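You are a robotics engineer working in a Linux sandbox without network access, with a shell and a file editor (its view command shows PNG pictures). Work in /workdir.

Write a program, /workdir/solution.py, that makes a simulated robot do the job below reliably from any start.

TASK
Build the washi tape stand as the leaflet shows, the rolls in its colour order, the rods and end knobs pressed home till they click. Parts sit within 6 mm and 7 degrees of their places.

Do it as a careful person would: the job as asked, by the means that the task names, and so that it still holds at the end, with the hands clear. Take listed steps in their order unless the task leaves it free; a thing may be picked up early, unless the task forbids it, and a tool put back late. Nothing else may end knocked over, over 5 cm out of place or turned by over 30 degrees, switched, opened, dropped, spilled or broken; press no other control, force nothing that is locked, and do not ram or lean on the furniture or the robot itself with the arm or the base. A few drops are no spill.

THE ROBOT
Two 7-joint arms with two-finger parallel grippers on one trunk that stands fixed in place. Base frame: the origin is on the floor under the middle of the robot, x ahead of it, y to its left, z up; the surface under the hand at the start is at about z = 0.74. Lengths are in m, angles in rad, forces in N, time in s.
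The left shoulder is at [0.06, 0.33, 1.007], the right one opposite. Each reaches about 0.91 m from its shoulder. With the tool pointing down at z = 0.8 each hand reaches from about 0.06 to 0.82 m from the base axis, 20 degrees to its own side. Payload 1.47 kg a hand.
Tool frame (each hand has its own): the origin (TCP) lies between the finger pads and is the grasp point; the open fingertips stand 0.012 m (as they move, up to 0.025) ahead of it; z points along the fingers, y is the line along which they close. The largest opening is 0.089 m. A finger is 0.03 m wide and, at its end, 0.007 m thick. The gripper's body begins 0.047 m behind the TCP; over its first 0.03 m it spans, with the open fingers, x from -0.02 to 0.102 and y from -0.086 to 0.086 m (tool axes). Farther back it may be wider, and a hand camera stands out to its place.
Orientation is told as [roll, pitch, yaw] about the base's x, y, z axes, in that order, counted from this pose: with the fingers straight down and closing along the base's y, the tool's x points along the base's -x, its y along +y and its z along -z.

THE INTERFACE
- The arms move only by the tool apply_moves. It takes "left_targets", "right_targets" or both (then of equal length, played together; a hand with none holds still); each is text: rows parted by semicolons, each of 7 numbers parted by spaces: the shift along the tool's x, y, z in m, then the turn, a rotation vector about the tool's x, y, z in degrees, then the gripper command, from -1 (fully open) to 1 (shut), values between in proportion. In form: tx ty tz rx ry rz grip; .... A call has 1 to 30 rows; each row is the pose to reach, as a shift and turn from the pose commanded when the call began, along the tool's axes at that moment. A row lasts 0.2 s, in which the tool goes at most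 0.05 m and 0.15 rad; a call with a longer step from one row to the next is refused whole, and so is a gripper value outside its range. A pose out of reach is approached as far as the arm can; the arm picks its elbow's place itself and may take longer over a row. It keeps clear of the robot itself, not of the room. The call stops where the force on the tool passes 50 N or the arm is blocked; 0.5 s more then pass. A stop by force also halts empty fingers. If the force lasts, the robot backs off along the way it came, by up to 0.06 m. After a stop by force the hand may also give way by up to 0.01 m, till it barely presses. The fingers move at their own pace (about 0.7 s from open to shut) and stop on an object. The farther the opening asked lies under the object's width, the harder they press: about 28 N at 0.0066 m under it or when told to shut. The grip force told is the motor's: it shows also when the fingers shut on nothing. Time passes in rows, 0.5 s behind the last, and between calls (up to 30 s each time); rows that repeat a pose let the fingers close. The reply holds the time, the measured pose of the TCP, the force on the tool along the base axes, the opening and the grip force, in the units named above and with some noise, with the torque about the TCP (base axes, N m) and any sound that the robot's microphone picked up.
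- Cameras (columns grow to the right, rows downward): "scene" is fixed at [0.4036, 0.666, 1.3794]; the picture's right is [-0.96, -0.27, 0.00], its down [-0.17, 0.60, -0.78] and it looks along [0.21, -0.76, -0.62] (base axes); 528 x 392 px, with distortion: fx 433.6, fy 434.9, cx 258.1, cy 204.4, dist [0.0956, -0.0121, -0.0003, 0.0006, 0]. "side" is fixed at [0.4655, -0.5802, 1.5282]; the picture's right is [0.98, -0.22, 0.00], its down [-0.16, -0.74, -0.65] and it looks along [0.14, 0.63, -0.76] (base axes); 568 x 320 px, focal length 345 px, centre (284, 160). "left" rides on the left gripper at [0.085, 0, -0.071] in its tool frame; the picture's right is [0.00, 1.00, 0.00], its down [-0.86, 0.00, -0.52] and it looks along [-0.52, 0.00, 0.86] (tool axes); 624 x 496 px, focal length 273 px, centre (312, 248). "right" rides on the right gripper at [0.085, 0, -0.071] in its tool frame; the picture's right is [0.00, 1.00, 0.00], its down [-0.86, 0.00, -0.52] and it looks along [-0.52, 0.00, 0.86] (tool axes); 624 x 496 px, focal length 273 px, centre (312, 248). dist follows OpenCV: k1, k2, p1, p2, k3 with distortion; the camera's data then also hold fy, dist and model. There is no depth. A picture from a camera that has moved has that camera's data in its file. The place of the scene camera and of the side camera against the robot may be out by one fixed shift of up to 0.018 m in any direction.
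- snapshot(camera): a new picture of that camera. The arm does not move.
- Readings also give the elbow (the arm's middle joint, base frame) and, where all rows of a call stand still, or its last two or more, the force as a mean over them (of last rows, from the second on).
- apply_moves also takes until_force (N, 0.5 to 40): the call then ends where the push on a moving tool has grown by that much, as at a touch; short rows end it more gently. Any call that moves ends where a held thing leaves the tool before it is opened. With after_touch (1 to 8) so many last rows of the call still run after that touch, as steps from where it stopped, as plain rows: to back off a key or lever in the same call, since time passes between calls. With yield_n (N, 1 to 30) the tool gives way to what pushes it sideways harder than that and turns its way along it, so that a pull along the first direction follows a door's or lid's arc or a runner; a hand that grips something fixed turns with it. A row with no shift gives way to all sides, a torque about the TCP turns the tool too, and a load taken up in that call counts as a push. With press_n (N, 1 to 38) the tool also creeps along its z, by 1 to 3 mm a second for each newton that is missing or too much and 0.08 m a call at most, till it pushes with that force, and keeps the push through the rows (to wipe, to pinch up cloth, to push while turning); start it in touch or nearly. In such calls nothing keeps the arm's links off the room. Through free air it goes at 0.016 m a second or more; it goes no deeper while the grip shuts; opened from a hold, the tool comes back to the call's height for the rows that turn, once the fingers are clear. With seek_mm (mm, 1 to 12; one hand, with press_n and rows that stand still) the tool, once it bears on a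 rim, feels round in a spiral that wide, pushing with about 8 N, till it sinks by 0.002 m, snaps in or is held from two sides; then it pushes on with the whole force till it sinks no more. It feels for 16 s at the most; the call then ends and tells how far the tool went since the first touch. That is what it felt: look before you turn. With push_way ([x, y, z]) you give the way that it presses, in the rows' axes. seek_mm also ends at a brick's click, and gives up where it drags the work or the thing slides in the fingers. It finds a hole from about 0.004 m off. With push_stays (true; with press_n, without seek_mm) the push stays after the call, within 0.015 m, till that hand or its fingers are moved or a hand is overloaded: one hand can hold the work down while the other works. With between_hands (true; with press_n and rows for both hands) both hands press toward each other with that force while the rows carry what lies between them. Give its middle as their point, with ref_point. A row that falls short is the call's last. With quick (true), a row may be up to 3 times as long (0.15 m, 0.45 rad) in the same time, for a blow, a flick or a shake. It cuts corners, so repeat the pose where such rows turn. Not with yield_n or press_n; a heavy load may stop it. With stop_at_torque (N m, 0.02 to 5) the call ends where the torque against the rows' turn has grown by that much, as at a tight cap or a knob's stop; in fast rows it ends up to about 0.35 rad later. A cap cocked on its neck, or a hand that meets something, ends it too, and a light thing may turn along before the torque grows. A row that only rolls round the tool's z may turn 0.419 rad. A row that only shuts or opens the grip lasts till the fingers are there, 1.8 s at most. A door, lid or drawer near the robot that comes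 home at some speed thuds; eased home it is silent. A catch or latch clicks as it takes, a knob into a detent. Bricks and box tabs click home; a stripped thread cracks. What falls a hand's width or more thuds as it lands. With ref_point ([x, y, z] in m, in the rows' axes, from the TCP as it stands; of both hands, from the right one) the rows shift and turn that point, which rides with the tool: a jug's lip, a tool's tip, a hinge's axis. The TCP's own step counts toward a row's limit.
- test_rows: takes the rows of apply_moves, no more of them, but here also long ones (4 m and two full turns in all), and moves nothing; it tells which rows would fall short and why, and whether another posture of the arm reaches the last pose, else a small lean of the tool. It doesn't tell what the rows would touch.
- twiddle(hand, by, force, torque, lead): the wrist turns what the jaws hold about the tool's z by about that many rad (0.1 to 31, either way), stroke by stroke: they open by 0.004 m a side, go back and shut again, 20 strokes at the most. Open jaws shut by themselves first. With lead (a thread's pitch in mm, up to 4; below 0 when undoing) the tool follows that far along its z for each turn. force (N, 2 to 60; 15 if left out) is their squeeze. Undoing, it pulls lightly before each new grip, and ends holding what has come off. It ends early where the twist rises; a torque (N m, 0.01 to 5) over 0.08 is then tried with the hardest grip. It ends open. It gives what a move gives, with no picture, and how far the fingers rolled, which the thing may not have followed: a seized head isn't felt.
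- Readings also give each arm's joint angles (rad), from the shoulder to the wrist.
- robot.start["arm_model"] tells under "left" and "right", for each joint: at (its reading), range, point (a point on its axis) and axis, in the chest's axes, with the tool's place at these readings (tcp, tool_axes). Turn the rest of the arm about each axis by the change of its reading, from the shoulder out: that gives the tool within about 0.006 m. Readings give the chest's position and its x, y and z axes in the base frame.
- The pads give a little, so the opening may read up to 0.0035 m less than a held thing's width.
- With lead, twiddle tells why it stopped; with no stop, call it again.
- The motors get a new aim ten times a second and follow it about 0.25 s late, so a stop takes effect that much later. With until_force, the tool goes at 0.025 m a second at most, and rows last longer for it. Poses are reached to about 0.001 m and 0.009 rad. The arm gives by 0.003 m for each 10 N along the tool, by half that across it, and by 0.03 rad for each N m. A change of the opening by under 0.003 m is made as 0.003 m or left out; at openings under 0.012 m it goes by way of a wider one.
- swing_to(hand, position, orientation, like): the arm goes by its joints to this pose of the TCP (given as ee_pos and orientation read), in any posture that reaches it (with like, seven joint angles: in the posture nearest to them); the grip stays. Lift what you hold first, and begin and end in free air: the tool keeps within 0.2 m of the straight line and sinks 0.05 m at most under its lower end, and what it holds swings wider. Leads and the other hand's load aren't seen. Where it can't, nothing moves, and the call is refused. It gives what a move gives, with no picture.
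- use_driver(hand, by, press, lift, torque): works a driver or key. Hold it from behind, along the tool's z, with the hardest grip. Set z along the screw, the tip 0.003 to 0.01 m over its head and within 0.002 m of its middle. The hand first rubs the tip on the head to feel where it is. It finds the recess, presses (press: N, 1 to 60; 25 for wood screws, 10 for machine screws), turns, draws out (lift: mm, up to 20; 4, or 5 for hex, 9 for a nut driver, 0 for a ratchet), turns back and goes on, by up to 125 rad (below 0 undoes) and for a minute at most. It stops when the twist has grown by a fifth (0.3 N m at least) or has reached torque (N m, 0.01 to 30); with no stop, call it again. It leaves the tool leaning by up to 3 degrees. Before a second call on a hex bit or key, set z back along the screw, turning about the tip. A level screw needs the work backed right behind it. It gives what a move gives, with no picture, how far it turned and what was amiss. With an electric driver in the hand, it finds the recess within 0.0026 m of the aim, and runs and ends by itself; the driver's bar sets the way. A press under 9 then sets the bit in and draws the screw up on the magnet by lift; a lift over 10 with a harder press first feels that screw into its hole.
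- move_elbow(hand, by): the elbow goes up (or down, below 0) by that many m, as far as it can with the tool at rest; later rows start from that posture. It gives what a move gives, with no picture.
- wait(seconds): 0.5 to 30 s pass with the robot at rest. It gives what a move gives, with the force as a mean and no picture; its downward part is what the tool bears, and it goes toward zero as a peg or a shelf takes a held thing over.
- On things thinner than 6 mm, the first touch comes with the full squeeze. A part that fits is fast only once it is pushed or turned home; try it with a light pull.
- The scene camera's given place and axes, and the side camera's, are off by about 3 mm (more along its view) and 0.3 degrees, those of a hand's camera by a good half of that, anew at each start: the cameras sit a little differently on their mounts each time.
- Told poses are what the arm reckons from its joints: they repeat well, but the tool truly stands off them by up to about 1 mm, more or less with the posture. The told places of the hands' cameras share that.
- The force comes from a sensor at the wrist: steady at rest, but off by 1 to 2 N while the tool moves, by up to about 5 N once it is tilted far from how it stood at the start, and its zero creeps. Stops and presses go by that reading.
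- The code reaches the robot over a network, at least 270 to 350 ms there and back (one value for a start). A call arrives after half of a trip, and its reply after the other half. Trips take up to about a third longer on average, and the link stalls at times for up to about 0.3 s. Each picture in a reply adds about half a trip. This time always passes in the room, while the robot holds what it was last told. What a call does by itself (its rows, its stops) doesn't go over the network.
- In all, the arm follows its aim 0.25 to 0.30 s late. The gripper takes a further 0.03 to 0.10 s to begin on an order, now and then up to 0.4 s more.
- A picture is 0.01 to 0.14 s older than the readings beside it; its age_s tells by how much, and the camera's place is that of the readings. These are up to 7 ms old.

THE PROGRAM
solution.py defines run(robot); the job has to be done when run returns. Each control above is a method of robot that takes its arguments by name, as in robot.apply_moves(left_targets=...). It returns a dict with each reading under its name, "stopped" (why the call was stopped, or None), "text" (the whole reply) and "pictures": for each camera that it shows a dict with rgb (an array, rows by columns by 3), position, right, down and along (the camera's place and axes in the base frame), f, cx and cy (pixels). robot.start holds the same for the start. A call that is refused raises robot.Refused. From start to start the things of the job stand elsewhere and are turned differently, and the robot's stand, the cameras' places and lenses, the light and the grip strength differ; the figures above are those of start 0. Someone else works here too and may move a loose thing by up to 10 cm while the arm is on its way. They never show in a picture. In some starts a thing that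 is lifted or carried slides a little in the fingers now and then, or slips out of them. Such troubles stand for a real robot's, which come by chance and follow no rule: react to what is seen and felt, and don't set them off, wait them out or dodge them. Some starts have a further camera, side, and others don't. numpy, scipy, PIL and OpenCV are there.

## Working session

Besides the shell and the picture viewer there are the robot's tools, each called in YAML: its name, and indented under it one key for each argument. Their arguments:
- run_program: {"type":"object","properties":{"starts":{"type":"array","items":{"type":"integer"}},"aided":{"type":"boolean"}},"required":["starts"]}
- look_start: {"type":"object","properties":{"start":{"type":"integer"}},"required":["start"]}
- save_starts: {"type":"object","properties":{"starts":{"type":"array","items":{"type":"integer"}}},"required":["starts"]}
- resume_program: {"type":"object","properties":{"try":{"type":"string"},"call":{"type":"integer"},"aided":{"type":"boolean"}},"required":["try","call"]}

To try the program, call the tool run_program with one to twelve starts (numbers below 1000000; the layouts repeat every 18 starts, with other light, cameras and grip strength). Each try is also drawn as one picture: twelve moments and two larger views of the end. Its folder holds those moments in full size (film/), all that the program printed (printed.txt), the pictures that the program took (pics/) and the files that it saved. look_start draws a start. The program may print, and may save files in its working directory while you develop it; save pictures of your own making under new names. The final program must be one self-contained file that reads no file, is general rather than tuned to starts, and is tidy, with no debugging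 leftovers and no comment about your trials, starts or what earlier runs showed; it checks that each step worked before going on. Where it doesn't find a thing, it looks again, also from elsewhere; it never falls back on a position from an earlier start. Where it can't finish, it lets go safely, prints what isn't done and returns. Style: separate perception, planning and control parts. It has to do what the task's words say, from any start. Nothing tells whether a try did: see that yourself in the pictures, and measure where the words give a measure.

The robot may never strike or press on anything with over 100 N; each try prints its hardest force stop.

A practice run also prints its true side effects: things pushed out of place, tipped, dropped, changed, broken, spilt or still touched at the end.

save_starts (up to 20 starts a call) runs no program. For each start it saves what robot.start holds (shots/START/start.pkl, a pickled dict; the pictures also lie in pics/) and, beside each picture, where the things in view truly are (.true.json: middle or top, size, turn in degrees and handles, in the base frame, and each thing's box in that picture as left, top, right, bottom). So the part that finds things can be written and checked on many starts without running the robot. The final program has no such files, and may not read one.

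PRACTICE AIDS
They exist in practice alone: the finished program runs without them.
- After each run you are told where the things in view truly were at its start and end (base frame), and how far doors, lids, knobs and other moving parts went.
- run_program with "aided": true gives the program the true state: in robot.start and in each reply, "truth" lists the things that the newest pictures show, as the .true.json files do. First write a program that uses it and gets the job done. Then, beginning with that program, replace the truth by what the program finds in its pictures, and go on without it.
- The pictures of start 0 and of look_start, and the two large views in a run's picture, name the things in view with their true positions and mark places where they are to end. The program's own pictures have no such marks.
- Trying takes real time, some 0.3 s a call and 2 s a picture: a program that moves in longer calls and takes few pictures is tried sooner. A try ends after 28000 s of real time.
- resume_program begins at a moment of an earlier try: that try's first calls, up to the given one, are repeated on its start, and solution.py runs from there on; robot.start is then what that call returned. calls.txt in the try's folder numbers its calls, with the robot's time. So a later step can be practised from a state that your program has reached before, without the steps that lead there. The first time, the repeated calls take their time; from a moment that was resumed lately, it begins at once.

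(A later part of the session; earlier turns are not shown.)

```bash
cd /workdir; ls; wc -l src/*.py; cat build.py; cat src/a_geom.py src/b_parts.py
```

```text
build.py
data
dev.py
devtail.py
dims.py
drop.py
dv.py
e1.py
e2.py
e3.py
e4.py
e5.py
e6.py
e7.py
e8.py
e9.py
ed.py
ex2.py
ex_head.py
exp.py
exp_rod.py
lib.py
mk_scenes.py
mk_scenes2.py
mont.py
o1.txt
o2.txt
ov.py
pics
rect.py
runs
shots
solution.py
src
src_024
src_025
src_026
start0
t1.py
t10.py
t11.py
t12.py
t13.py
t14.py
t15.py
t16.py
t17.py
t18.py
t19.py
t2.py
t20.py
t21.py
t22.py
t23.py
t24.py
t25.py
t26.py
t27.py
t28.py
t29.py
t3.py
t30.py
t31.py
t32.py
t33.py
t34.py
t35.py
t36.py
t37.py
t38.py
t39.py
t4.py
t40.py
t5.py
t6.py
t7.py
t8.py
t8_q6.txt
t9.py
t_kin.py
top.py
truthlib.py
v
x1.py
   208 src/a_geom.py
   110 src/b_parts.py
    58 src/c_hand.py
    59 src/d_kin.py
   130 src/e_fit.py
   345 src/f_find.py
   238 src/g_scene.py
   543 src/h_plan.py
   354 src/i_control.py
   239 src/j_job.py
  2284 total
"""build.py [final] | [steps=N] [resume=RUN:CALL]"""
import glob,sys,pickle,base64,zlib
src=''.join(open(f).read() for f in sorted(glob.glob('/workdir/src/*.py')))
args=dict(a.split('=') for a in sys.argv[1:] if '=' in a)
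if 'final' not in sys.argv:
    res=''
    if 'resume' in args:
        run,call=args['resume'].split(':'); L=pickle.load(open(glob.glob(f'/workdir/runs/{run}/log.pkl')[0],'rb'))
        st=dict(L['states'][int(call)],start=L['states']['start'],call=int(call)); res=base64.b64encode(zlib.compress(pickle.dumps(st))).decode()
    src+=open('/workdir/devtail.py').read()+f'RESUME={res!r}\nCAP={args.get("cap",2000)}\nSTEPS={args.get("steps",99)}\n'
    if 'extra' in args: src+=open(args['extra']).read()
compile(src,'solution.py','exec'); open('/workdir/solution.py','w').write(src)
"""Builds the washi tape stand: the upright, two rods, nine rolls in colour order and two end knobs.

The file has four parts: models (geometry, the parts, the robot), perception, planning and control.
The job itself, which strings them together, comes last.
"""
import warnings
from contextlib import suppress
from copy import copy
from dataclasses import dataclass, replace
from functools import lru_cache
from itertools import product

import cv2
import numpy as np
from scipy.sparse.csgraph import dijkstra
from scipy.spatial import ConvexHull
from scipy.spatial.transform import Rotation

# ======================================================================================
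# Models: geometry
# ======================================================================================

MM = 0.001
DEG = np.pi / 180
EX, EY, EZ = np.eye(3)
TOOL_DOWN = np.diag([-1.0, 1.0, -1.0])
HANDS = ("left", "right")


def other(hand):
    return HANDS[1 - HANDS.index(hand)]


def norm(v):
    return np.linalg.norm(v, axis=-1)


def unit(v):
    v = np.asarray(v, float)
    return v / np.maximum(norm(v), 1e-12)[..., None]


def rot(vector):
    return Rotation.from_rotvec(vector).as_matrix()


def rotvec(matrix):
    return Rotation.from_matrix(matrix).as_rotvec()


def pose(position=(0, 0, 0), axes=np.eye(3)):
    T = np.eye(4)
    T[:3, :3], T[:3, 3] = axes, position
    return T


def inverse(T):
    return pose(-T[:3, :3].T @ T[:3, 3], T[:3, :3].T)


def apply(T, points):
    return np.asarray(points, float) @ T[:3, :3].T + T[:3, 3]


def shifted(T, shift):
    return pose(T[:3, 3] + shift, T[:3, :3])


def spin(angle):
    """The pose that is only a turn about z."""
    return pose(axes=rot(angle * EZ))


def axes_from(z, x):
    """Right-handed axes with the given z and an x as near as possible to the given one."""
    z = unit(z)
    x = unit(np.asarray(x, float) - z * (z @ x))
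    return np.column_stack([x, np.cross(z, x), z])


def heading(angle):
    return np.array([np.cos(angle), np.sin(angle), 0.0])


def angle_between(a, b):
    return np.arctan2(norm(np.cross(a, b)), np.dot(a, b))


def turn_between(a, b):
    """The smallest rotation that takes direction a to direction b."""
    return rot(unit(np.cross(a, b)) * angle_between(a, b))


def blend(A, B, share):
    return pose(A[:3, 3] + share * (B[:3, 3] - A[:3, 3]),
                A[:3, :3] @ rot(share * rotvec(A[:3, :3].T @ B[:3, :3])))


def gap(A, B):
    """Distance and angle between two poses."""
    return norm(A[:3, 3] - B[:3, 3]), norm(rotvec(A[:3, :3].T @ B[:3, :3]))


def circle(radius, z=0.0, count=40):
    angles = np.arange(count) * 2 * np.pi / count
    return np.column_stack([radius * np.cos(angles), radius * np.sin(angles), np.full(count, z)])


def grid(xs, ys, zs):
    return np.stack(np.meshgrid(xs, ys, zs, indexing="ij"), -1).reshape(-1, 3).astype(float)


def rectangle(xs, ys, z):
    return grid(xs, ys, [z])[[0, 1, 3, 2]]


def loop(points):
    """The segments (n x 2 x 3) of a closed line."""
    return np.stack([points, np.roll(points, -1, 0)], 1)


def struts(lower, upper):
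    return np.stack([lower, upper], 1)


class Solid:
    """A convex body. A smooth one shows its outline wherever the line of sight grazes it."""

    def __init__(self, corners, smooth=False):
        hull = ConvexHull(corners)
        self.corners, self.smooth = hull.points[hull.vertices], smooth
        planes = np.unique(hull.equations.round(7), axis=0)
        self.normals, self.offsets = planes[:, :3], planes[:, 3]
        self.centre = (self.corners.max(0) + self.corners.min(0)) / 2
        self.radius = norm(self.corners - self.centre).max()

    def distance(self, points):
        """How far the points lie outside; a little too small off corners, negative inside."""
        return (points @ self.normals.T + self.offsets).max(-1)

    def hides(self, eye, points, grow):
        slope = (points - eye) @ self.normals.T
        crossing = (grow - self.normals @ eye - self.offsets) / np.where(slope == 0, 1e-12, slope)
        return np.where(slope < 0, crossing, 0).max(1) < np.where(slope >= 0, crossing, 1).min(1)


class Ring(Solid):
    """A cylinder about z with a bore that can be seen through."""

    def __init__(self, radius, bore, faces):
        super().__init__(np.vstack([circle(radius, z) for z in faces]) * MM, smooth=True)
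        self.bore, self.faces = bore * MM, np.array(faces)[:, None] * MM

    def hides(self, eye, points, grow):
        rays = points - eye
        shares = np.clip((self.faces - eye[2]) / np.where(rays[:, 2] == 0, 1e-12, rays[:, 2]), 0, 1)
        through = (norm(eye[:2] + shares[..., None] * rays[:, :2]) < self.bore - grow).all(0)
        return super().hides(eye, points, grow) & ~through


def block(xs, ys, zs):
    return Solid(grid(xs, ys, zs) * MM)


def turned(*profile, count=40):
    """A body of revolution about z from (radius, z) pairs in mm."""
    return Solid(np.vstack([circle(r, z, count) for r, z in profile]) * MM, smooth=True)


class Shape:
    """Solids, the creases and colour borders on them, and points that show their colour (all mm).

    The marks are points on brass or in a dark hole, which tell the two ends or faces of a part apart.
    """

    def __init__(self, solids, lines=(), skin=(), marks=(), margin=0.0):
        self.solids, self.margin = solids, margin * MM
        self.skin, self.marks = (np.reshape(points, (-1, 3)) * MM for points in (skin, marks))
        pieces = [np.zeros((0, 2, 3))]
        for a, b in (segment for line in lines for segment in line):
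            stops = np.linspace(a, b, int(norm(b - a) / 20) + 2) * MM
            pieces.append(struts(stops[:-1], stops[1:]))
        self.lines = np.vstack(pieces)
        self.corners = np.vstack([solid.corners for solid in solids])
        self.centre = (self.corners.max(0) + self.corners.min(0)) / 2
        self.radius = norm(self.corners - self.centre).max()


@dataclass(eq=False)
class Thing:
    name: str
    shape: Shape
    pose: np.ndarray

    @property
    def centre(self):
        return apply(self.pose, self.shape.centre)

    def at(self, T):
        return Thing(self.name, self.shape, T)


def joined(things):
    """One shape made of several things."""
    return Shape([Solid(apply(thing.pose, solid.corners), solid.smooth) for thing in things for solid in thing.shape.solids],
                 [apply(thing.pose, thing.shape.lines) / MM for thing in things])


# ======================================================================================
# Models: the kit (sizes in mm)
# ======================================================================================

TABLE_Z = 0.74
BOARD_Z = TABLE_Z + 9 * MM
BOARD_HALF = np.array([0.15, 0.33])
LONG_ORDER = ("red", "orange", "yellow", "green", "blue", "purple")
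SHORT_ORDER = ("pink", "teal", "black")
ROD_LENGTH = {"long rod": 92.5, "short rod": 47.5}
HOLE_HEIGHT = {"long rod": 60.0, "short rod": 125.0}
ROD_RADIUS, TENON, PIN = 12.0, 12.0, 8.0
ROLL_RADIUS, BORE, ROLL_WIDTH = 22.0, 12.6, 15.0
KNOB_RADIUS, KNOB_HEIGHT, UPRIGHT_WIDTH = 16.8, 16.0, 50.0
SLOT_PLACE, SLOT_DEPTH, BASE_HEIGHT = 48.0, 24.0, 31.0
HOLDER_HEIGHT, POCKETS = 15.5, (-30.0, 30.0)
KNOBS = ("first knob", "second knob")
ROLLS_ON = {"long rod": LONG_ORDER, "short rod": SHORT_ORDER}


def rolls_before(name):
    """The rolls that go on to the same rod ahead of this one."""
    return next((order[:order.index(name)] for order in ROLLS_ON.values() if name in order), ())


def turned_round(thing):
    """A part in the same place the other way round: end for end, or face for face."""
    if thing.shape is UPRIGHT:
        return thing.at(thing.pose @ spin(np.pi))
    length = KNOB_HEIGHT if thing.shape is KNOB else ROD_LENGTH.get(thing.name, 0)
    return thing.at(thing.pose @ pose(length * MM * EZ, rot(np.pi * EX)))


def on_edge(radius, middle):
    """The pose over a spot of a disc that stands on its rim; `middle` is where along its z it is half way."""
    return pose((-middle * MM, 0, radius * MM), axes_from(EX, -EZ))


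def box_lines(xs, ys, zs):
    lower, upper = rectangle(xs, ys, zs[0]), rectangle(xs, ys, zs[1])
    return [loop(lower), loop(upper), struts(lower, upper)]


def roll_shape(bore, rims):
    """Origin in the middle, z along the axis. The rims are further circles that show, as (radius, side)."""
    circles = [circle(radius, side * ROLL_WIDTH / 2) for radius, side in ((ROLL_RADIUS, -1), (ROLL_RADIUS, 1), *rims)]
    faces = (-ROLL_WIDTH / 2, ROLL_WIDTH / 2)
    return Shape([Ring(ROLL_RADIUS, bore, faces)], map(loop, circles), [circle(18, z, 24) for z in faces])


def rod_shape(length):
    """Origin at the shoulder, z from the tenon to the brass pin."""
    end = length + PIN
    solids = [turned((ROD_RADIUS, 0), (ROD_RADIUS, length - 2.5), (ROD_RADIUS - 2.5, length)),
              turned((5.8, -TENON), (6.8, 1 - TENON), (6.8, 2)),
              turned((4.9, length - 2), (4.9, end - 1), (3.9, end))]
    lines = [circle(ROD_RADIUS, 0), circle(ROD_RADIUS, length - 2.5), circle(4.9, length)]
    return Shape(solids, map(loop, lines), [circle(ROD_RADIUS, z, 10) for z in np.linspace(5, length - 7, 6)],
                 [circle(r, length + z, 10) for r, z in ((4.9, 2.5), (4.9, 5), (2, PIN))])


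def knob_shape():
    """Origin in the middle of the face with the hole, z toward the dome."""
    profile = [(KNOB_RADIUS - 1, 0), (KNOB_RADIUS, 1), (KNOB_RADIUS, 13.5), (14.9, 15.75), (11, KNOB_HEIGHT)]
    skin = [circle(r, z, 12) for r, z in ((4, KNOB_HEIGHT), (11, KNOB_HEIGHT), (KNOB_RADIUS, 6), (13, 0), (9, 0))]
    return Shape([turned(*profile)], [loop(circle(5.4))], skin, circle(3, count=8))


def upright_shape():
    """Origin in the middle of the tapered foot, z up its length; the holes open toward -y."""
    arc = np.linspace(0, np.pi / 2, 7)
    side = np.vstack([(23.2, 0), (25, 3), np.column_stack([13 + 12 * np.cos(arc), 142.8 + 12 * np.sin(arc)])])
    x, z = np.vstack([side, side[::-1] * (-1, 1)]).T
    faces = [np.column_stack([x, y * np.where(z > 0, 8, 6.2), z]) for y in (-1, 1)]
    inner, middle, outer = ([circle(r)[:, [0, 2, 1]] + (0, -8, level) for level in HOLE_HEIGHT.values()] for r in (7.1, 8.1, 9.2))
    return Shape([Solid(np.vstack(faces) * MM, smooth=True)], map(loop, faces + inner + outer),
                 grid((-17, 17), (-8, 8), np.linspace(12, 138, 10)), middle)


def base_shape():
    """Origin in the middle of the underside; the slot lies toward +y."""
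    sizes = (-50, 50), (-80, 80), (0, BASE_HEIGHT)
    slot = rectangle((-25.3, 25.3), (SLOT_PLACE - 8.25, SLOT_PLACE + 8.25), BASE_HEIGHT)
    return Shape([block(*sizes)], box_lines(*sizes) + [loop(slot)],
                 grid(np.linspace(-40, 40, 5), (-70, -45, -20, 5, 28, 69), [BASE_HEIGHT]))


def holder_shape():
    """The block on the board in which a rod may stand."""
    sizes = (-20, 20), (-55, 55), (0, HOLDER_HEIGHT)
    return Shape([block(*sizes)], box_lines(*sizes), grid((-14, 14), np.linspace(-45, 45, 7), [HOLDER_HEIGHT]))


def leaflet_shape():
    """The leaning sheet and its prop; origin under the middle of its lower edge."""
    sheet = np.array([(0, -210, 4), (0, 210, 4), (146, 210, 262.5), (146, -210, 262.5)], float)
    skin = np.linspace(np.linspace(sheet[0], sheet[1], 12), np.linspace(sheet[3], sheet[2], 12), 8)[1:-1, 1:-1]
    return Shape([Solid(np.vstack([sheet, grid((2, 193), (-210, 210), [0])]) * MM)], [loop(sheet)], skin, margin=2)


KNOB, UPRIGHT, BASE = knob_shape(), upright_shape(), base_shape()
ROLL = roll_shape(BORE, product((14.1, BORE), (-1, 1)))
# A held roll's face is in shade. Its tilt shows by the far rim of the bore, which looks wider against the light.
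HELD_ROLL = roll_shape(12.9, [(12.9, -1)])
RODS = {name: rod_shape(length) for name, length in ROD_LENGTH.items()}
BOARD = Shape([block((-150, 150), (-330, 330), (-9, 0))], [loop(rectangle((-150, 150), (-330, 330), 0))])
TABLE = Shape([block((-600, 1500), (-1200, 1200), (-50, 0))])
CLUTTER = Shape([block((-250, 600), (side * 465, side * 1000), (-9, 110)) for side in (-1, 1)])
```

```bash
cd /workdir; cat src/c_hand.py src/d_kin.py src/e_fit.py
```

```text
# ======================================================================================
# Models: the robot (sizes in mm)
# ======================================================================================

WIDEST = 0.0888


def fingertip_z(opening):
    """How far ahead of the TCP the fingers end: they swing forward as they close."""
    return (np.sqrt(55 ** 2 - (opening / MM / 2 - 8.94) ** 2) - 30.04) * MM


def finger_outline():
    """The straight edges of the open fingers that stand free against the room in the hand's own camera."""
    inner, lines = WIDEST / MM / 2, []
    for s in (-1, 1):
        lines += [[(-14.4, s * inner, -20), (-14.4, s * inner, 6)],
                  [(-9, s * inner, 10.95), (10, s * inner, 10.95)],
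                  [(15, s * (inner + 2.8), 10.75), (15, s * (inner + 6.2), 10.75)],
                  [(15, s * (inner + 7.5), 9), (15, s * (inner + 7.5), -3)],
                  [(15, s * (inner + 8.4), -9), (15, s * (inner + 8.4), -25)]]
    return Shape([block((-20, 26), (-52, 52), (-100, -60))], [np.array(lines)])


def slab(xs, *outline):
    """The convex body with the given (y, z) outline, between two values of x."""
    return Solid(np.array([(x, y, z) for x in xs for y, z in outline], float) * MM)


def palm_solids():
    camera = [(x, y, z) for x, z in ((72, -74), (99, -59), (113, -81), (86, -96)) for y in (-14, 14)]
    stalk = [(x, y, z) for x, z in ((30, -112), (74, -78), (86, -94), (36, -128)) for y in (-12, 12)]
    body = np.vstack([grid((-20, 26), (-52, 52), [-47]), grid((-37, 37), (-52, 52), (-110, -150))])
    return [Solid(body * MM), block((-57, -30), (-18, 18), (-114, -78)), Solid(np.array(stalk) * MM),
            Solid(np.array(camera) * MM), turned((50, -150), (55, -160), (45, -185), (42, -292), count=10)]


PALM = palm_solids()


def hand_shape(opening, whole=True):
    """The gripper in the tool frame; without `whole`, only what its own camera can see of it."""
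    return hand_at(int(round(max(opening, 0) / MM)), whole)


@lru_cache(maxsize=None)
def hand_at(opening, whole):
    inner, tip, solids = opening / 2, fingertip_z(opening * MM) / MM, []
    for s in (-1, 1):
        pad = [(0, 0), (7.5, 0), (9, -20), (10, -38), (0, -38)]
        shank = [(2, -36), (18, -34), (34, -56), (30, -68), (8, -52)]
        knuckle = [(20, -56), (47, -66), (44, -86)]
        for xs, outline in (((-15, 15), pad), ((-15, 15), shank), ((-8, 8), knuckle)):
            corners = [(s * (inner + y), tip + z) for y, z in outline]
            solids.append(slab(xs, *corners, *[(s * 40, -110), (s * 56, -110)] * (outline is knuckle)))
    return Shape(solids + (PALM if whole else PALM[:1]))


class Arm:
    """Forward and inverse kinematics of one arm, for many postures at once."""

    def __init__(self, start, hand):
        model = start["arm_model"][hand]
        chest = pose(start["chest position"], np.array(start["chest axes"]).T)
        self.rest = np.array(model["at"])
        self.low, self.high = np.array(model["range"]).T
        self.points = apply(chest, model["point"])
        self.axes = unit(np.array(model["axis"]) @ chest[:3, :3].T)
        axes = np.array(model["tool_axes"])
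        self.tool = chest @ pose(model["tcp"], axes_from(axes[2], axes[0]))
        self.cross = np.array([np.cross(np.eye(3), a) for a in self.axes])

    def forward(self, q):
        """Tool poses, joint points and joint axes for the postures q (n x 7)."""
        q = np.atleast_2d(q)
        R, t = np.tile(np.eye(3), (len(q), 1, 1)), np.zeros((len(q), 3))
        points, axes = np.empty((2, len(q), 7, 3))
        for j, K in enumerate(self.cross):
            points[:, j], axes[:, j] = R @ self.points[j] + t, R @ self.axes[j]
            angle = (q[:, j] - self.rest[j])[:, None, None]
            R = R @ (np.eye(3) + np.sin(angle) * K + (1 - np.cos(angle)) * (K @ K))
            t = points[:, j] - R @ self.points[j]
        T = np.tile(np.eye(4), (len(q), 1, 1))
        T[:, :3, :3], T[:, :3, 3] = R @ self.tool[:3, :3], R @ self.tool[:3, 3] + t
        return T, points, axes

    @staticmethod
    def jacobian(T, points, axes):
        linear = np.cross(axes, T[:, None, :3, 3] - points)
        return np.concatenate([linear, 0.25 * axes], 2).transpose(0, 2, 1)

    def solve(self, targets, seeds, rounds=40, margin=0.08):
        """Postures near the seeds that reach the targets, and which of them do."""
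        q = np.array(np.atleast_2d(seeds), float)
        targets = np.broadcast_to(targets, (len(q), 4, 4))
        for step in range(rounds + 1):
            T, points, axes = self.forward(q)
            turn = Rotation.from_matrix(targets[:, :3, :3] @ T[:, :3, :3].transpose(0, 2, 1)).as_rotvec()
            error = np.concatenate([targets[:, :3, 3] - T[:, :3, 3], 0.25 * turn], 1)
            size = np.linalg.norm(error, axis=1)
            if step == rounds or size.max() < 2e-5:
                return q, size < 3e-4
            J = self.jacobian(T, points, axes)
            damping = (1e-5 + 0.03 * size ** 2)[:, None, None] * np.eye(6)
            dq = (J.transpose(0, 2, 1) @ np.linalg.solve(J @ J.transpose(0, 2, 1) + damping, error[..., None]))[..., 0]
            q += dq / np.maximum(1, np.abs(dq).max(1, keepdims=True) / 0.5)
            q[:, ::2] = (q[:, ::2] + np.pi) % (2 * np.pi) - np.pi
            q = np.clip(q, self.low + margin, self.high - margin)

    def agility(self, q):
        """The smallest singular value of the Jacobian: near zero, the arm cannot move freely."""
        return np.linalg.svd(self.jacobian(*self.forward(q)), compute_uv=False)[:, -1]

    def room(self, q):
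        """How far the tightest joint is from its end."""
        return np.minimum(q - self.low, self.high - q).min(-1)

# ======================================================================================
# Perception: fitting shapes to the edges in pictures
# ======================================================================================

class View:
    """One picture of a hand camera, with the camera's pose and the things that may block its sight."""

    def __init__(self, picture, T, screens=()):
        self.rgb = cv2.GaussianBlur(np.asarray(picture["rgb"], np.float32), (0, 0), 0.6)
        self.f, self.middle = picture["f"], np.array([picture["cx"], picture["cy"]])
        self.size = np.array(self.rgb.shape[1::-1])
        self.pose, self.screens = T, list(screens)

    def project(self, points):
        """Pixel places and depths of points in the base frame."""
        local = (points - self.pose[:3, 3]) @ self.pose[:3, :3]
        return self.middle + self.f * local[..., :2] / np.maximum(local[..., 2:], 5 * MM), local[..., 2]

    def sample(self, pixels, image=None):
        flat = (pixels.reshape(-1, pixels.shape[-2], 2) - 0.5).astype(np.float32)
        values = cv2.remap(self.rgb if image is None else image, flat, None, cv2.INTER_LINEAR,
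                           borderMode=cv2.BORDER_REPLICATE)
        return values.reshape(pixels.shape[:-1] + values.shape[2:])

    def sees(self, points, own=None, others=()):
        """Which points are in the picture and hidden neither by their own thing nor by others."""
        pixels, depth = self.project(points)
        seen = (depth > 15 * MM) & (pixels > 4).all(-1) & (pixels < self.size - 4).all(-1)
        eye = self.pose[:3, 3]
        blockers = [(thing, 1.0 * MM) for thing in [*self.screens, *others]] + [(own, -0.15 * MM)] * (own is not None)
        for thing, grow in blockers:
            back = inverse(thing.pose)
            local_eye, local = apply(back, eye), apply(back, points)
            rays = unit(local - local_eye)
            for solid in thing.shape.solids:
                near = seen & (norm(np.cross(rays, solid.centre - local_eye)) < solid.radius + 2 * MM)
                if near.any():
                    seen[near] = ~solid.hides(local_eye, local[near], grow)
        return seen

    def outline(self, thing, others=(), spacing=2.5):
        """Evenly spread points (in the thing's frame) on its visible edges, with the edges' normals in the picture."""
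        segments = [thing.shape.lines]
        for solid in thing.shape.solids:
            pixels, depth = self.project(apply(thing.pose, solid.corners))
            if solid.smooth and depth.min() > 10 * MM:
                segments.append(loop(solid.corners[cv2.convexHull(pixels.astype(np.float32), returnPoints=False)[:, 0]]))
        segments = np.vstack(segments)
        pixels, depth = self.project(apply(thing.pose, segments))
        keep = (depth.min(1) > 10 * MM) & (pixels.max(1) > 0).all(1) & (pixels.min(1) < self.size).all(1)
        segments, runs = segments[keep], pixels[keep, 1] - pixels[keep, 0]
        if not keep.any():
            return np.zeros((0, 3)), np.zeros((0, 2))
        lengths = norm(runs)
        ends = np.cumsum(lengths)
        stops = np.arange(spacing / 2, ends[-1], max(spacing, ends[-1] / 900))
        index = np.searchsorted(ends, stops)
        share = ((ends[index] - stops) / lengths[index])[:, None]
        points = share * segments[index, 0] + (1 - share) * segments[index, 1]
        seen = self.sees(apply(thing.pose, points), thing, others)
        return points[seen], unit(runs[index][seen])[:, ::-1] * (1, -1)

    def edges_near(self, pixels, normals, reach):
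        """For each pixel, the offset along its normal to the likeliest edge, and that edge's contrast (0 to 1)."""
        offsets = np.arange(-np.ceil(1.5 * reach) - 1.5, np.ceil(1.5 * reach) + 1.6, 0.5)
        lines = pixels[:, None] + offsets[:, None] * normals[:, None]
        along = (normals[:, ::-1] * (1, -1))[:, None]
        colours = sum(self.sample(lines + step * along) for step in (-1, 0, 1)) / 3
        change = norm(colours[:, 3:] - colours[:, :-3])
        before, here, after = change[:, :-2], change[:, 1:-1], change[:, 2:]
        places = offsets[1:-4] + 0.75 + 0.25 * (after - before) / np.maximum(2 * here - before - after, 1e-6)
        share = here / (colours[:, 4:-1].mean(2) + colours[:, 1:-4].mean(2) + 60)
        contrast = np.where((here >= before) & (here > after), np.clip((share - 0.012) / (share + 0.05), 0, 1), 0)
        best = (contrast * np.exp(-0.5 * np.minimum((places / reach) ** 2, 50))).argmax(1)
        rows = np.arange(len(pixels))
        return np.where(contrast[rows, best] > 0, places[rows, best], 0), contrast[rows, best]


@dataclass
class Fit:
    pose: np.ndarray
    support: float
    count: int


def looseness(shift, turn):
    """How far a pose may be off: shifts in mm and turns in degrees, along and about three axes."""
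    return np.concatenate([np.broadcast_to(shift, 3) * MM, np.broadcast_to(turn, 3) * DEG])


def fit_pose(thing, views, slack, axes=np.eye(3), others=(), reaches=(6, 4, 2.5, 1.5, 1, 1), pivot=None):
    """Moves the thing, within the slack (told in the given axes), till its edges lie on those in the views.

    The support is the share of the visible edge points that end on an edge in a picture.
    """
    pivot = thing.centre if pivot is None else pivot
    state, support, count = np.zeros(6), 0.0, 0

    def moved():
        turn = rot(axes @ state[3:])
        return pose(pivot + axes @ state[:3] - turn @ pivot, turn) @ thing.pose

    for reach in reaches:
        T, rows, misses, weights = moved(), [], [], []
        for view in views:
            points, normals = view.outline(thing.at(T), others)
            if len(points) == 0:
                continue
            points = apply(T, points)
            pixels, depth = view.project(points)
            offset, contrast = view.edges_near(pixels, normals, reach)
            inward = -(normals * (pixels - view.middle)).sum(1) / view.f
            pull = (np.column_stack([normals, inward]) * (view.f / depth)[:, None]) @ view.pose[:3, :3].T
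            lever = points - pivot - axes @ state[:3]
            rows.append(np.hstack([pull @ axes, np.cross(lever, pull) @ axes]) * slack)
            misses.append(offset)
            weights.append(contrast)
        if not rows:
            return Fit(thing.pose, 0.0, 0)
        J, miss, contrast = np.vstack(rows), np.concatenate(misses), np.concatenate(weights)
        step = np.zeros(6)
        for width in (1.0, 0.7, 0.5, 0.4):
            weight = 0.5 * contrast / (1 + ((miss - J @ step) / (width * reach)) ** 2) ** 2 / max(reach / 2, 1) ** 2
            step = np.linalg.solve(J.T @ (weight[:, None] * J) + np.eye(6), J.T @ (weight * miss) - state / slack)
        state = state + step * slack
        support = np.mean(np.minimum(contrast / 0.3, 1) * np.exp(-0.5 * ((miss - J @ step) / 0.7) ** 2))
        count = len(miss)
    return Fit(moved(), support, count)
```

```bash
cd /workdir; cat src/f_find.py
```

```text
# ======================================================================================
# Perception: finding the parts
# ======================================================================================

# Colours as (red, green, blue) over the board's grey, with their spread in tint and in log brightness.
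PALETTE = {
    "red": ((1.78, 0.75, 0.74), 0.045, 0.5), "orange": ((1.92, 1.12, 0.59), 0.035, 0.5),
    "yellow": ((2.06, 1.81, 0.76), 0.04, 0.5), "green": ((0.87, 1.39, 0.82), 0.05, 0.5),
    "teal": ((0.56, 1.41, 1.40), 0.05, 0.5), "blue": ((0.70, 0.98, 1.56), 0.05, 0.5),
    "purple": ((1.05, 0.74, 1.34), 0.05, 0.5), "pink": ((2.01, 1.43, 1.65), 0.03, 0.4),
    "black": ((0.58, 0.56, 0.56), 0.03, 0.22), "grey": ((0.97, 0.97, 0.97), 0.02, 0.2),
    "white": ((1.90, 1.85, 1.78), 0.02, 0.22), "wood": ((1.42, 1.08, 0.75), 0.025, 0.4),
    "table": ((1.55, 1.31, 1.00), 0.015, 0.25),
}


def tint(rgb):
    """Red against green, green against blue, and log brightness."""
    rgb = np.asarray(rgb, np.float32)
    total = rgb.sum(-1) + 0.03
    return (rgb[..., 0] - rgb[..., 1]) / total, (rgb[..., 1] - rgb[..., 2]) / total, np.log(total)


def cover(view, things, grow=0.0):
    """The pixels that the things take up."""
    mask = np.zeros(view.rgb.shape[:2], np.uint8)
    for thing in things:
        for solid in thing.shape.solids:
            points = solid.corners + grow * unit(solid.corners - solid.centre)
            if not solid.smooth:
                points = np.linspace(points[:, None], points[None], 12).reshape(-1, 3)
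            pixels, depth = view.project(apply(thing.pose, points))
            if (depth > 10 * MM).sum() > 2:
                cv2.fillConvexPoly(mask, cv2.convexHull(pixels[depth > 10 * MM].astype(np.int32)), 1)
    return mask > 0


def colours_at(view, points):
    points = points[view.sees(points)]
    return view.sample(view.project(points)[0][None])[0] if len(points) else np.zeros((0, 3))


def board_spots(board, xs=np.linspace(-0.14, 0.14, 29), ys=np.linspace(-0.32, 0.32, 65), z=0.0):
    return apply(board.pose, grid(xs, ys, [z]))


def colour_cast(views, board):
    """The tint that one camera gives to the grey board."""
    grey = np.median(np.vstack([colours_at(view, board_spots(board)) for view in views]), 0)
    return grey / grey.mean()


def classify(view, board, cast):
    """Gives the view, for each colour of the palette, a picture of how likely each pixel has it."""
    bare = colours_at(view, board_spots(board)) / cast
    red, blue, _ = tint(bare)
    bare = bare[np.hypot(red, blue) < 0.025]
    level = np.percentile(bare, 45) if len(bare) > 12 else 0.75 * np.median(view.rgb)
    rgb = view.rgb / np.float32(cast * level)
    palette = dict(PALETTE)
    rim = np.vstack([colours_at(view, board_spots(board, xs=(-0.17, 0.16), z=-9 * MM)),
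                     colours_at(view, board_spots(board, ys=(-0.38, -0.35, 0.35, 0.38), z=-9 * MM))]) / (cast * level)
    rim = rim[tint(rim)[1] > 0.04]
    if len(rim) > 20:
        palette["table"] = (np.median(rim, 0), *palette["table"][1:])
    features, odds = tint(rgb), {}
    for name, (colour, spread, range_) in palette.items():
        red, blue, light = (a - b for a, b in zip(features, tint(colour)))
        odds[name] = (1 + ((red ** 2 + blue ** 2) / spread ** 2 + (light / range_) ** 2) / 8) ** -5.5 / (spread * range_)
    on_board = cover(view, [board])
    odds["wood"] = odds["wood"] + odds["table"] * on_board
    odds["table"] = odds["table"] * ~on_board
    total = sum(odds.values()) + 1e-4
    view.likely = {name: (value / total).astype(np.float32) for name, value in odds.items()}
    view.likely["paper"] = view.likely["white"] + view.likely["grey"]


@dataclass
class Stance:
    """One way in which a part rests: its pose over a spot, the height of its telling section, and its turns."""
    rest: np.ndarray
    level: float
    turns: np.ndarray
    flips: tuple = (0.0,)


@dataclass
class Kind:
    """A sort of part, with the stance in which it is laid out and those that it may have after a fall."""
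    shape: Shape
    colour: str
    stance: Stance = None
    upsets: list = ()
    cell: float = 2 * MM
    bore: float = 0.0


def half_turn(step):
    return np.arange(0, 180, step) * DEG


def rod_kind(name):
    length = ROD_LENGTH[name] * MM
    return Kind(RODS[name], "wood", Stance(pose((-length / 2, 0, 12 * MM), axes_from(EX, EZ)), 12 * MM, half_turn(12), (0, np.pi)))


KINDS = {colour: Kind(ROLL, colour, Stance(pose((0, 0, 7.5 * MM)), 14 * MM, [0]),
                      [Stance(on_edge(ROLL_RADIUS, 0), 36 * MM, half_turn(15))], bore=BORE * MM)
         for colour in LONG_ORDER + SHORT_ORDER}
KINDS.update({
    "board": Kind(BOARD, "grey", Stance(pose(), -1 * MM, np.arange(-24, 25, 3) * DEG), cell=5 * MM),
    "leaflet": Kind(leaflet_shape(), "paper", cell=5 * MM),
    "base": Kind(BASE, "wood", Stance(pose(), 30 * MM, half_turn(6), (0, np.pi))),
    "holder": Kind(holder_shape(), "wood", Stance(pose(), 14 * MM, half_turn(6))),
    "upright": Kind(UPRIGHT, "white", Stance(pose((-77 * MM, 0, 8 * MM), axes_from(EX, -EY)), 15 * MM, half_turn(5), (0, np.pi)),
                    [Stance(pose((-77 * MM, 0, 25 * MM), axes_from(EX, EZ)), 44 * MM, half_turn(5), (0, np.pi)),
                     Stance(pose(), 153 * MM, half_turn(10))]),
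    "long rod": rod_kind("long rod"), "short rod": rod_kind("short rod"),
    "first knob": Kind(KNOB, "wood", Stance(pose(), 12 * MM, [0]),
                       [Stance(on_edge(KNOB_RADIUS, KNOB_HEIGHT / 2), 24 * MM, half_turn(15))]),
})
KINDS["second knob"] = KINDS["first knob"]


def square(point, reach):
    """An area is told by its two corners."""
    return point[:2] - reach, point[:2] + reach


def overlap(a, b):
    return np.maximum(a[0], b[0]), np.minimum(a[1], b[1])


def evidence(views, colour, cells, known):
    """For each cell, from -1 to 1, whether the views show the colour there; 0 where none sees it."""
    total, weight = np.zeros((2, *cells.shape[:2]))
    for view in views:
        pixels, depth = view.project(cells)
        free = np.float32(~cover(view, [*view.screens, *known], 2 * MM))
        free[[0, -1]], free[:, [0, -1]] = 0, 0
        eye = view.pose[:3, 3] - cells
        share = view.sample(pixels, free) * (depth > 0.02) * np.maximum(eye[..., 2], 0) / norm(eye) ** 3
        total += share * (2 * view.sample(pixels, view.likely[colour]) - 1)
        weight += share
    return np.float32(total / (weight + 0.05))


def stencil(kind, stance, turn):
    """Weights that add up the part's section and take off a band around it."""
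    cell = kind.cell
    reach = np.ceil(norm(apply(stance.rest, kind.shape.corners)[:, :2]).max() / cell) + 6
    steps = np.arange(-reach, reach + 1) * cell
    points = apply(inverse(spin(turn) @ stance.rest), grid(steps, steps, [stance.level]))
    outside = np.min([solid.distance(points) for solid in kind.shape.solids], 0)
    outside = np.maximum(outside, kind.bore - norm(points[:, :2])) if kind.bore else outside
    inside, band = outside < -0.5 * MM, (outside > 1.5 * cell) & (outside < 5 * cell)
    return np.float32(inside / inside.sum() - band / band.sum()).reshape(len(steps), -1)


def candidates(kind, stance, views, area, known, board=None, count=3):
    """The best poses of a kind in a stance within the area, by colour alone."""
    xs, ys = (np.arange(low, max(high, low + 0.02), kind.cell) for low, high in zip(*area))
    cells = grid(xs, ys, [BOARD_Z + stance.level]).reshape(len(xs), len(ys), 3)
    if board is not None:
        outside = (np.abs(apply(inverse(board.pose), cells)[..., :2]) - BOARD_HALF).max(-1)
        cells[..., 2] -= (BOARD_Z - TABLE_Z) * np.clip(outside / 0.02, 0, 1)
    shown = evidence(views, kind.colour, cells, known)
    scores = np.array([cv2.filter2D(shown, -1, stencil(kind, stance, turn), borderType=cv2.BORDER_CONSTANT)
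                       for turn in stance.turns])
    best, found = scores.max(0), []
    while len(found) < count and best.max() > 0.55 * max(scores.max(), 1):
        i, j = np.unravel_index(best.argmax(), best.shape)
        found.append(pose((xs[i], ys[j], BOARD_Z)) @ spin(stance.turns[scores[:, i, j].argmax()]))
        best[norm(cells[..., :2] - (xs[i], ys[j])) < 14 * MM] = 0
    return [spot @ spin(flip) @ stance.rest for spot in found for flip in stance.flips]


def candidates_on(base, kind, stance, views, known, count=3):
    """The best poses of a kind in a stance on top of the base, by edges alone, as wood does not show against wood."""
    top = apply(base.pose, BASE_HEIGHT * MM * EZ)
    shifts = grid(np.arange(-50, 51, 2), np.arange(-80, 81, 2), [0]) * MM @ base.pose[:3, :3].T
    things = [Thing("", kind.shape, pose(top) @ spin(turn) @ stance.rest) for turn in stance.turns]
    scores = np.zeros((len(things), len(shifts)))
    for view in sharpest(views, top, 3):
        hidden = cover(view, [thing for thing in (*view.screens, *known) if thing is not base], 2 * MM)
        slopes = np.float32(np.dstack(np.gradient(np.log(view.rgb.sum(2) + 30))[::-1]) * ~hidden[..., None])
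        for score, thing in zip(scores, things):
            points, normals = view.outline(thing, spacing=5)
            if len(points):
                across = (view.sample(view.project(apply(thing.pose, points) + shifts[:, None])[0], slopes) * normals).sum(-1)
                score += np.minimum(np.abs(across), 0.06).mean(1)
    found = []
    for _ in range(count):
        turn, spot = np.unravel_index(scores.argmax(), scores.shape)
        found += [pose(top + shifts[spot]) @ spin(stance.turns[turn] + flip) @ stance.rest for flip in stance.flips]
        scores[:, norm(shifts - shifts[spot]) < 8 * MM] = 0
    return found


def beyond_edge(board, point):
    """How far a point lies outside the board (negative: on it), and the way out."""
    local = apply(inverse(board.pose), point)[:2]
    excess = np.abs(local) - BOARD_HALF
    axis = excess.argmax()
    return excess[axis], board.pose[:3, axis] * np.sign(local[axis])


FLAT, LEANING, TUMBLED = looseness((8, 8, 1), (1.5, 1.5, 10)), looseness((8, 8, 3), 10), looseness(10, 20)


def resting(thing, board):
    """The poses, each with its slack, that a thing seen over a spot may have: on the board, the table or both."""
    outside, out = beyond_edge(board, thing.centre)
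    reach = ((apply(thing.pose, thing.shape.solids[0].corners) - thing.centre) @ out).max()
    ways = [(thing.pose, FLAT)] if outside < 8 * MM else []
    lowered = shifted(thing.pose, (TABLE_Z - BOARD_Z) * EZ)
    if outside > reach - 8 * MM:
        ways.append((lowered, FLAT))
    if -8 * MM < outside < reach + 5 * MM:
        lean = rot(np.cross(EZ, out) * np.arctan2(BOARD_Z - TABLE_Z, reach + np.clip(outside, 0, reach)))
        heel = np.append((thing.centre + reach * out)[:2], TABLE_Z)
        ways.append((pose(heel - lean @ heel, lean) @ lowered, LEANING))
    return ways


def colour_share(thing, colour, views, known):
    """How much of the thing's visible surface has the colour, and how much of its surface was seen."""
    points, shares = apply(thing.pose, thing.shape.skin), [np.zeros(0)]
    for view in views:
        seen = points[view.sees(points, thing, known)]
        if len(seen):
            shares.append(view.sample(view.project(seen)[0][None], view.likely[colour])[0])
    shares = np.concatenate(shares)
    return (shares.mean() if len(shares) else 0.0), len(shares) / max(len(points), 1)


def marks_shown(thing, views, known):
    """From -1 to 1, whether the part's marks are where the pose has them; 0 if those places are not seen."""
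    total, weight = 0.0, 1e-9
    for view in views:
        points = [apply(thing.pose, points) for points in (thing.shape.marks, thing.shape.skin)]
        points = [each[view.sees(each, thing, known)] for each in points]
        if min(map(len, points)) > 2:
            mark, body = (np.median(tint(view.sample(view.project(each)[0][None])[0]), 1) for each in points)
            _, yellower, lighter = mark - body
            shown = (-lighter - 0.35) / 0.2 if thing.shape is KNOB else (yellower - 0.05) / 0.025
            share = len(points[0]) / norm(view.pose[:3, 3] - thing.centre) ** 2
            total, weight = total + share * np.clip(shown, -1, 1), weight + share
    return total / weight


def right_way_round(thing, views, known):
    """From -1 to 1, whether the marks speak for this pose rather than for the other way round."""
    return max(marks_shown(thing, views, known) - max(marks_shown(turned_round(thing), views, known), 0), -1)


def sharpest(views, point, count=4):
    """The views that show a point best."""
    def rank(view):
        pixel, depth = view.project(point)
        inside = depth > 0.02 and (pixel > 10).all() and (pixel < view.size - 10).all()
        return norm(view.pose[:3, 3] - point) + 0.5 * (not view.sees(point[None])[0]) + 5 * (not inside)
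    return [view for view in sorted(views, key=rank)[:count] if rank(view) < 5]


def appraise(thing, slack, views, known, reaches=(6, 4, 2.5, 1.5, 1)):
    """Fits a guess to the pictures; gives the fitted thing and how well edges and colour agree with it."""
    views = sharpest(views, thing.centre)
    fit = fit_pose(thing, views, slack, others=known, reaches=reaches)
    thing = thing.at(fit.pose)
    shaded = thing.shape is UPRIGHT and abs(thing.pose[2, 1]) < 0.7
    share, seen = colour_share(thing, "paper" if shaded else KINDS[thing.name].colour, views, known)
    return thing, fit.support * min(share / 0.7, 1) * min(seen / 0.2, 1) * (1 + 0.25 * right_way_round(thing, views, known))


def levelled(thing, guess, views, known):
    """The thing fitted once more, with the height and the level of the guess, which rests flat."""
    axes = rot(rotvec(thing.pose[:3, :3] @ guess.pose[:3, :3].T) * EZ) @ guess.pose[:3, :3]
    thing = thing.at(pose(np.append(thing.centre[:2], guess.centre[2]) - axes @ thing.shape.centre, axes))
    slack = looseness((3, 3, 0.002), (0.002, 0.002, 3))
    return thing.at(fit_pose(thing, sharpest(views, thing.centre), slack, others=known, reaches=(4, 3, 2, 2)).pose)


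def best_guess(name, guesses, views, known, best=(None, 0.0)):
    """The thing in that of the guessed poses, each with its slack, which fits best, and its merit; or the best so far."""
    kind = KINDS[name]
    reaches = (6, 4, 2.5, 1.5, 1) if kind.cell < 3 * MM else (14, 10, 6, 4, 2, 1.5)
    for T, slack in guesses:
        guess = Thing(name, kind.shape, T)
        thing, merit = appraise(guess, slack, views, known, reaches)
        merit *= 0.85 if slack is TUMBLED else 1
        if merit > best[1]:
            best = (levelled(thing, guess, views, known) if slack is FLAT else thing), merit
    return best


def part_guesses(name, views, area, known, board, fallen):
    """Poses, each with its slack, that a part in the area may have.

    One that has fallen may lie any way up, be propped on something, or lie on the base.
    """
    kind, fixtures, guesses = KINDS[name], {thing.name: thing for thing in known}, []
    for stance in (kind.stance, *fallen * kind.upsets):
        for T in candidates(kind, stance, views, area, known, board):
            guesses += resting(Thing(name, kind.shape, T), board) + fallen * [(shifted(T, 8 * MM * EZ), TUMBLED)]
        if fallen and np.less(*overlap(area, square(fixtures["base"].centre, 0.05))).all():
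            guesses += product(candidates_on(fixtures["base"], kind, stance, views, known), (FLAT, TUMBLED))
    if fallen and kind.shape in (KNOB, UPRIGHT):
        guesses += [(turned_round(Thing(name, kind.shape, T)).pose, slack) for T, slack in guesses]
    if name in RODS:
        guesses += [(fixtures["holder"].pose @ pose((0, pocket * MM, (HOLDER_HEIGHT + 0.5) * MM)), looseness(1.5, 2))
                    for pocket in POCKETS]
    return guesses


def tilted_guesses(thing):
    """The thing's pose tipped a little every way."""
    middle = pose(thing.shape.centre)
    return [(thing.pose @ middle @ pose(axes=rot(turn)) @ inverse(middle), TUMBLED) for turn in np.kron([[-15], [15]], np.eye(3)) * DEG]


def leaflet_guesses(board):
    """Poses, each with its slack, all along the board's far edge."""
    slack = looseness((15, 12, 0.2), (0.1, 0.2, 5))
    return [(board.pose @ pose((BOARD_HALF[0] + behind, side, TABLE_Z - BOARD_Z)), slack)
            for behind in (0.025, 0.05) for side in np.linspace(-0.27, 0.27, 19)]


def find_board(views):
    """The grey board on the wooden table, and how well its edges agree with the views."""
    for view in views:
        # Whatever the light, the board is the least warm of the large surfaces before the robot.
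        colours = np.vstack([colours_at(view, grid(np.linspace(0.25, 0.6, 30), np.linspace(-0.4, 0.4, 60), [BOARD_Z])),
                             np.full(3, np.median(view.rgb))])
        warmth = sum(tint(colours)[:2])
        red, blue, light = tint(view.rgb / np.median(colours[warmth <= np.percentile(warmth, 30)], 0))
        view.likely = {"grey": np.float32((red + blue < 0.06) & (light < np.log(3 * 1.45)))}
    guesses = candidates(KINDS["board"], KINDS["board"].stance, views, ((0.0, -0.8), (1.1, 0.8)), [], count=1)
    if not guesses:
        return None, 0.0
    board = Thing("board", BOARD, guesses[0])
    fit = fit_pose(board, views, looseness((10, 10, 0.2), (0.02, 0.02, 3)), reaches=(12, 8, 5, 3, 2, 1.5))
    return board.at(fit.pose), fit.support
```

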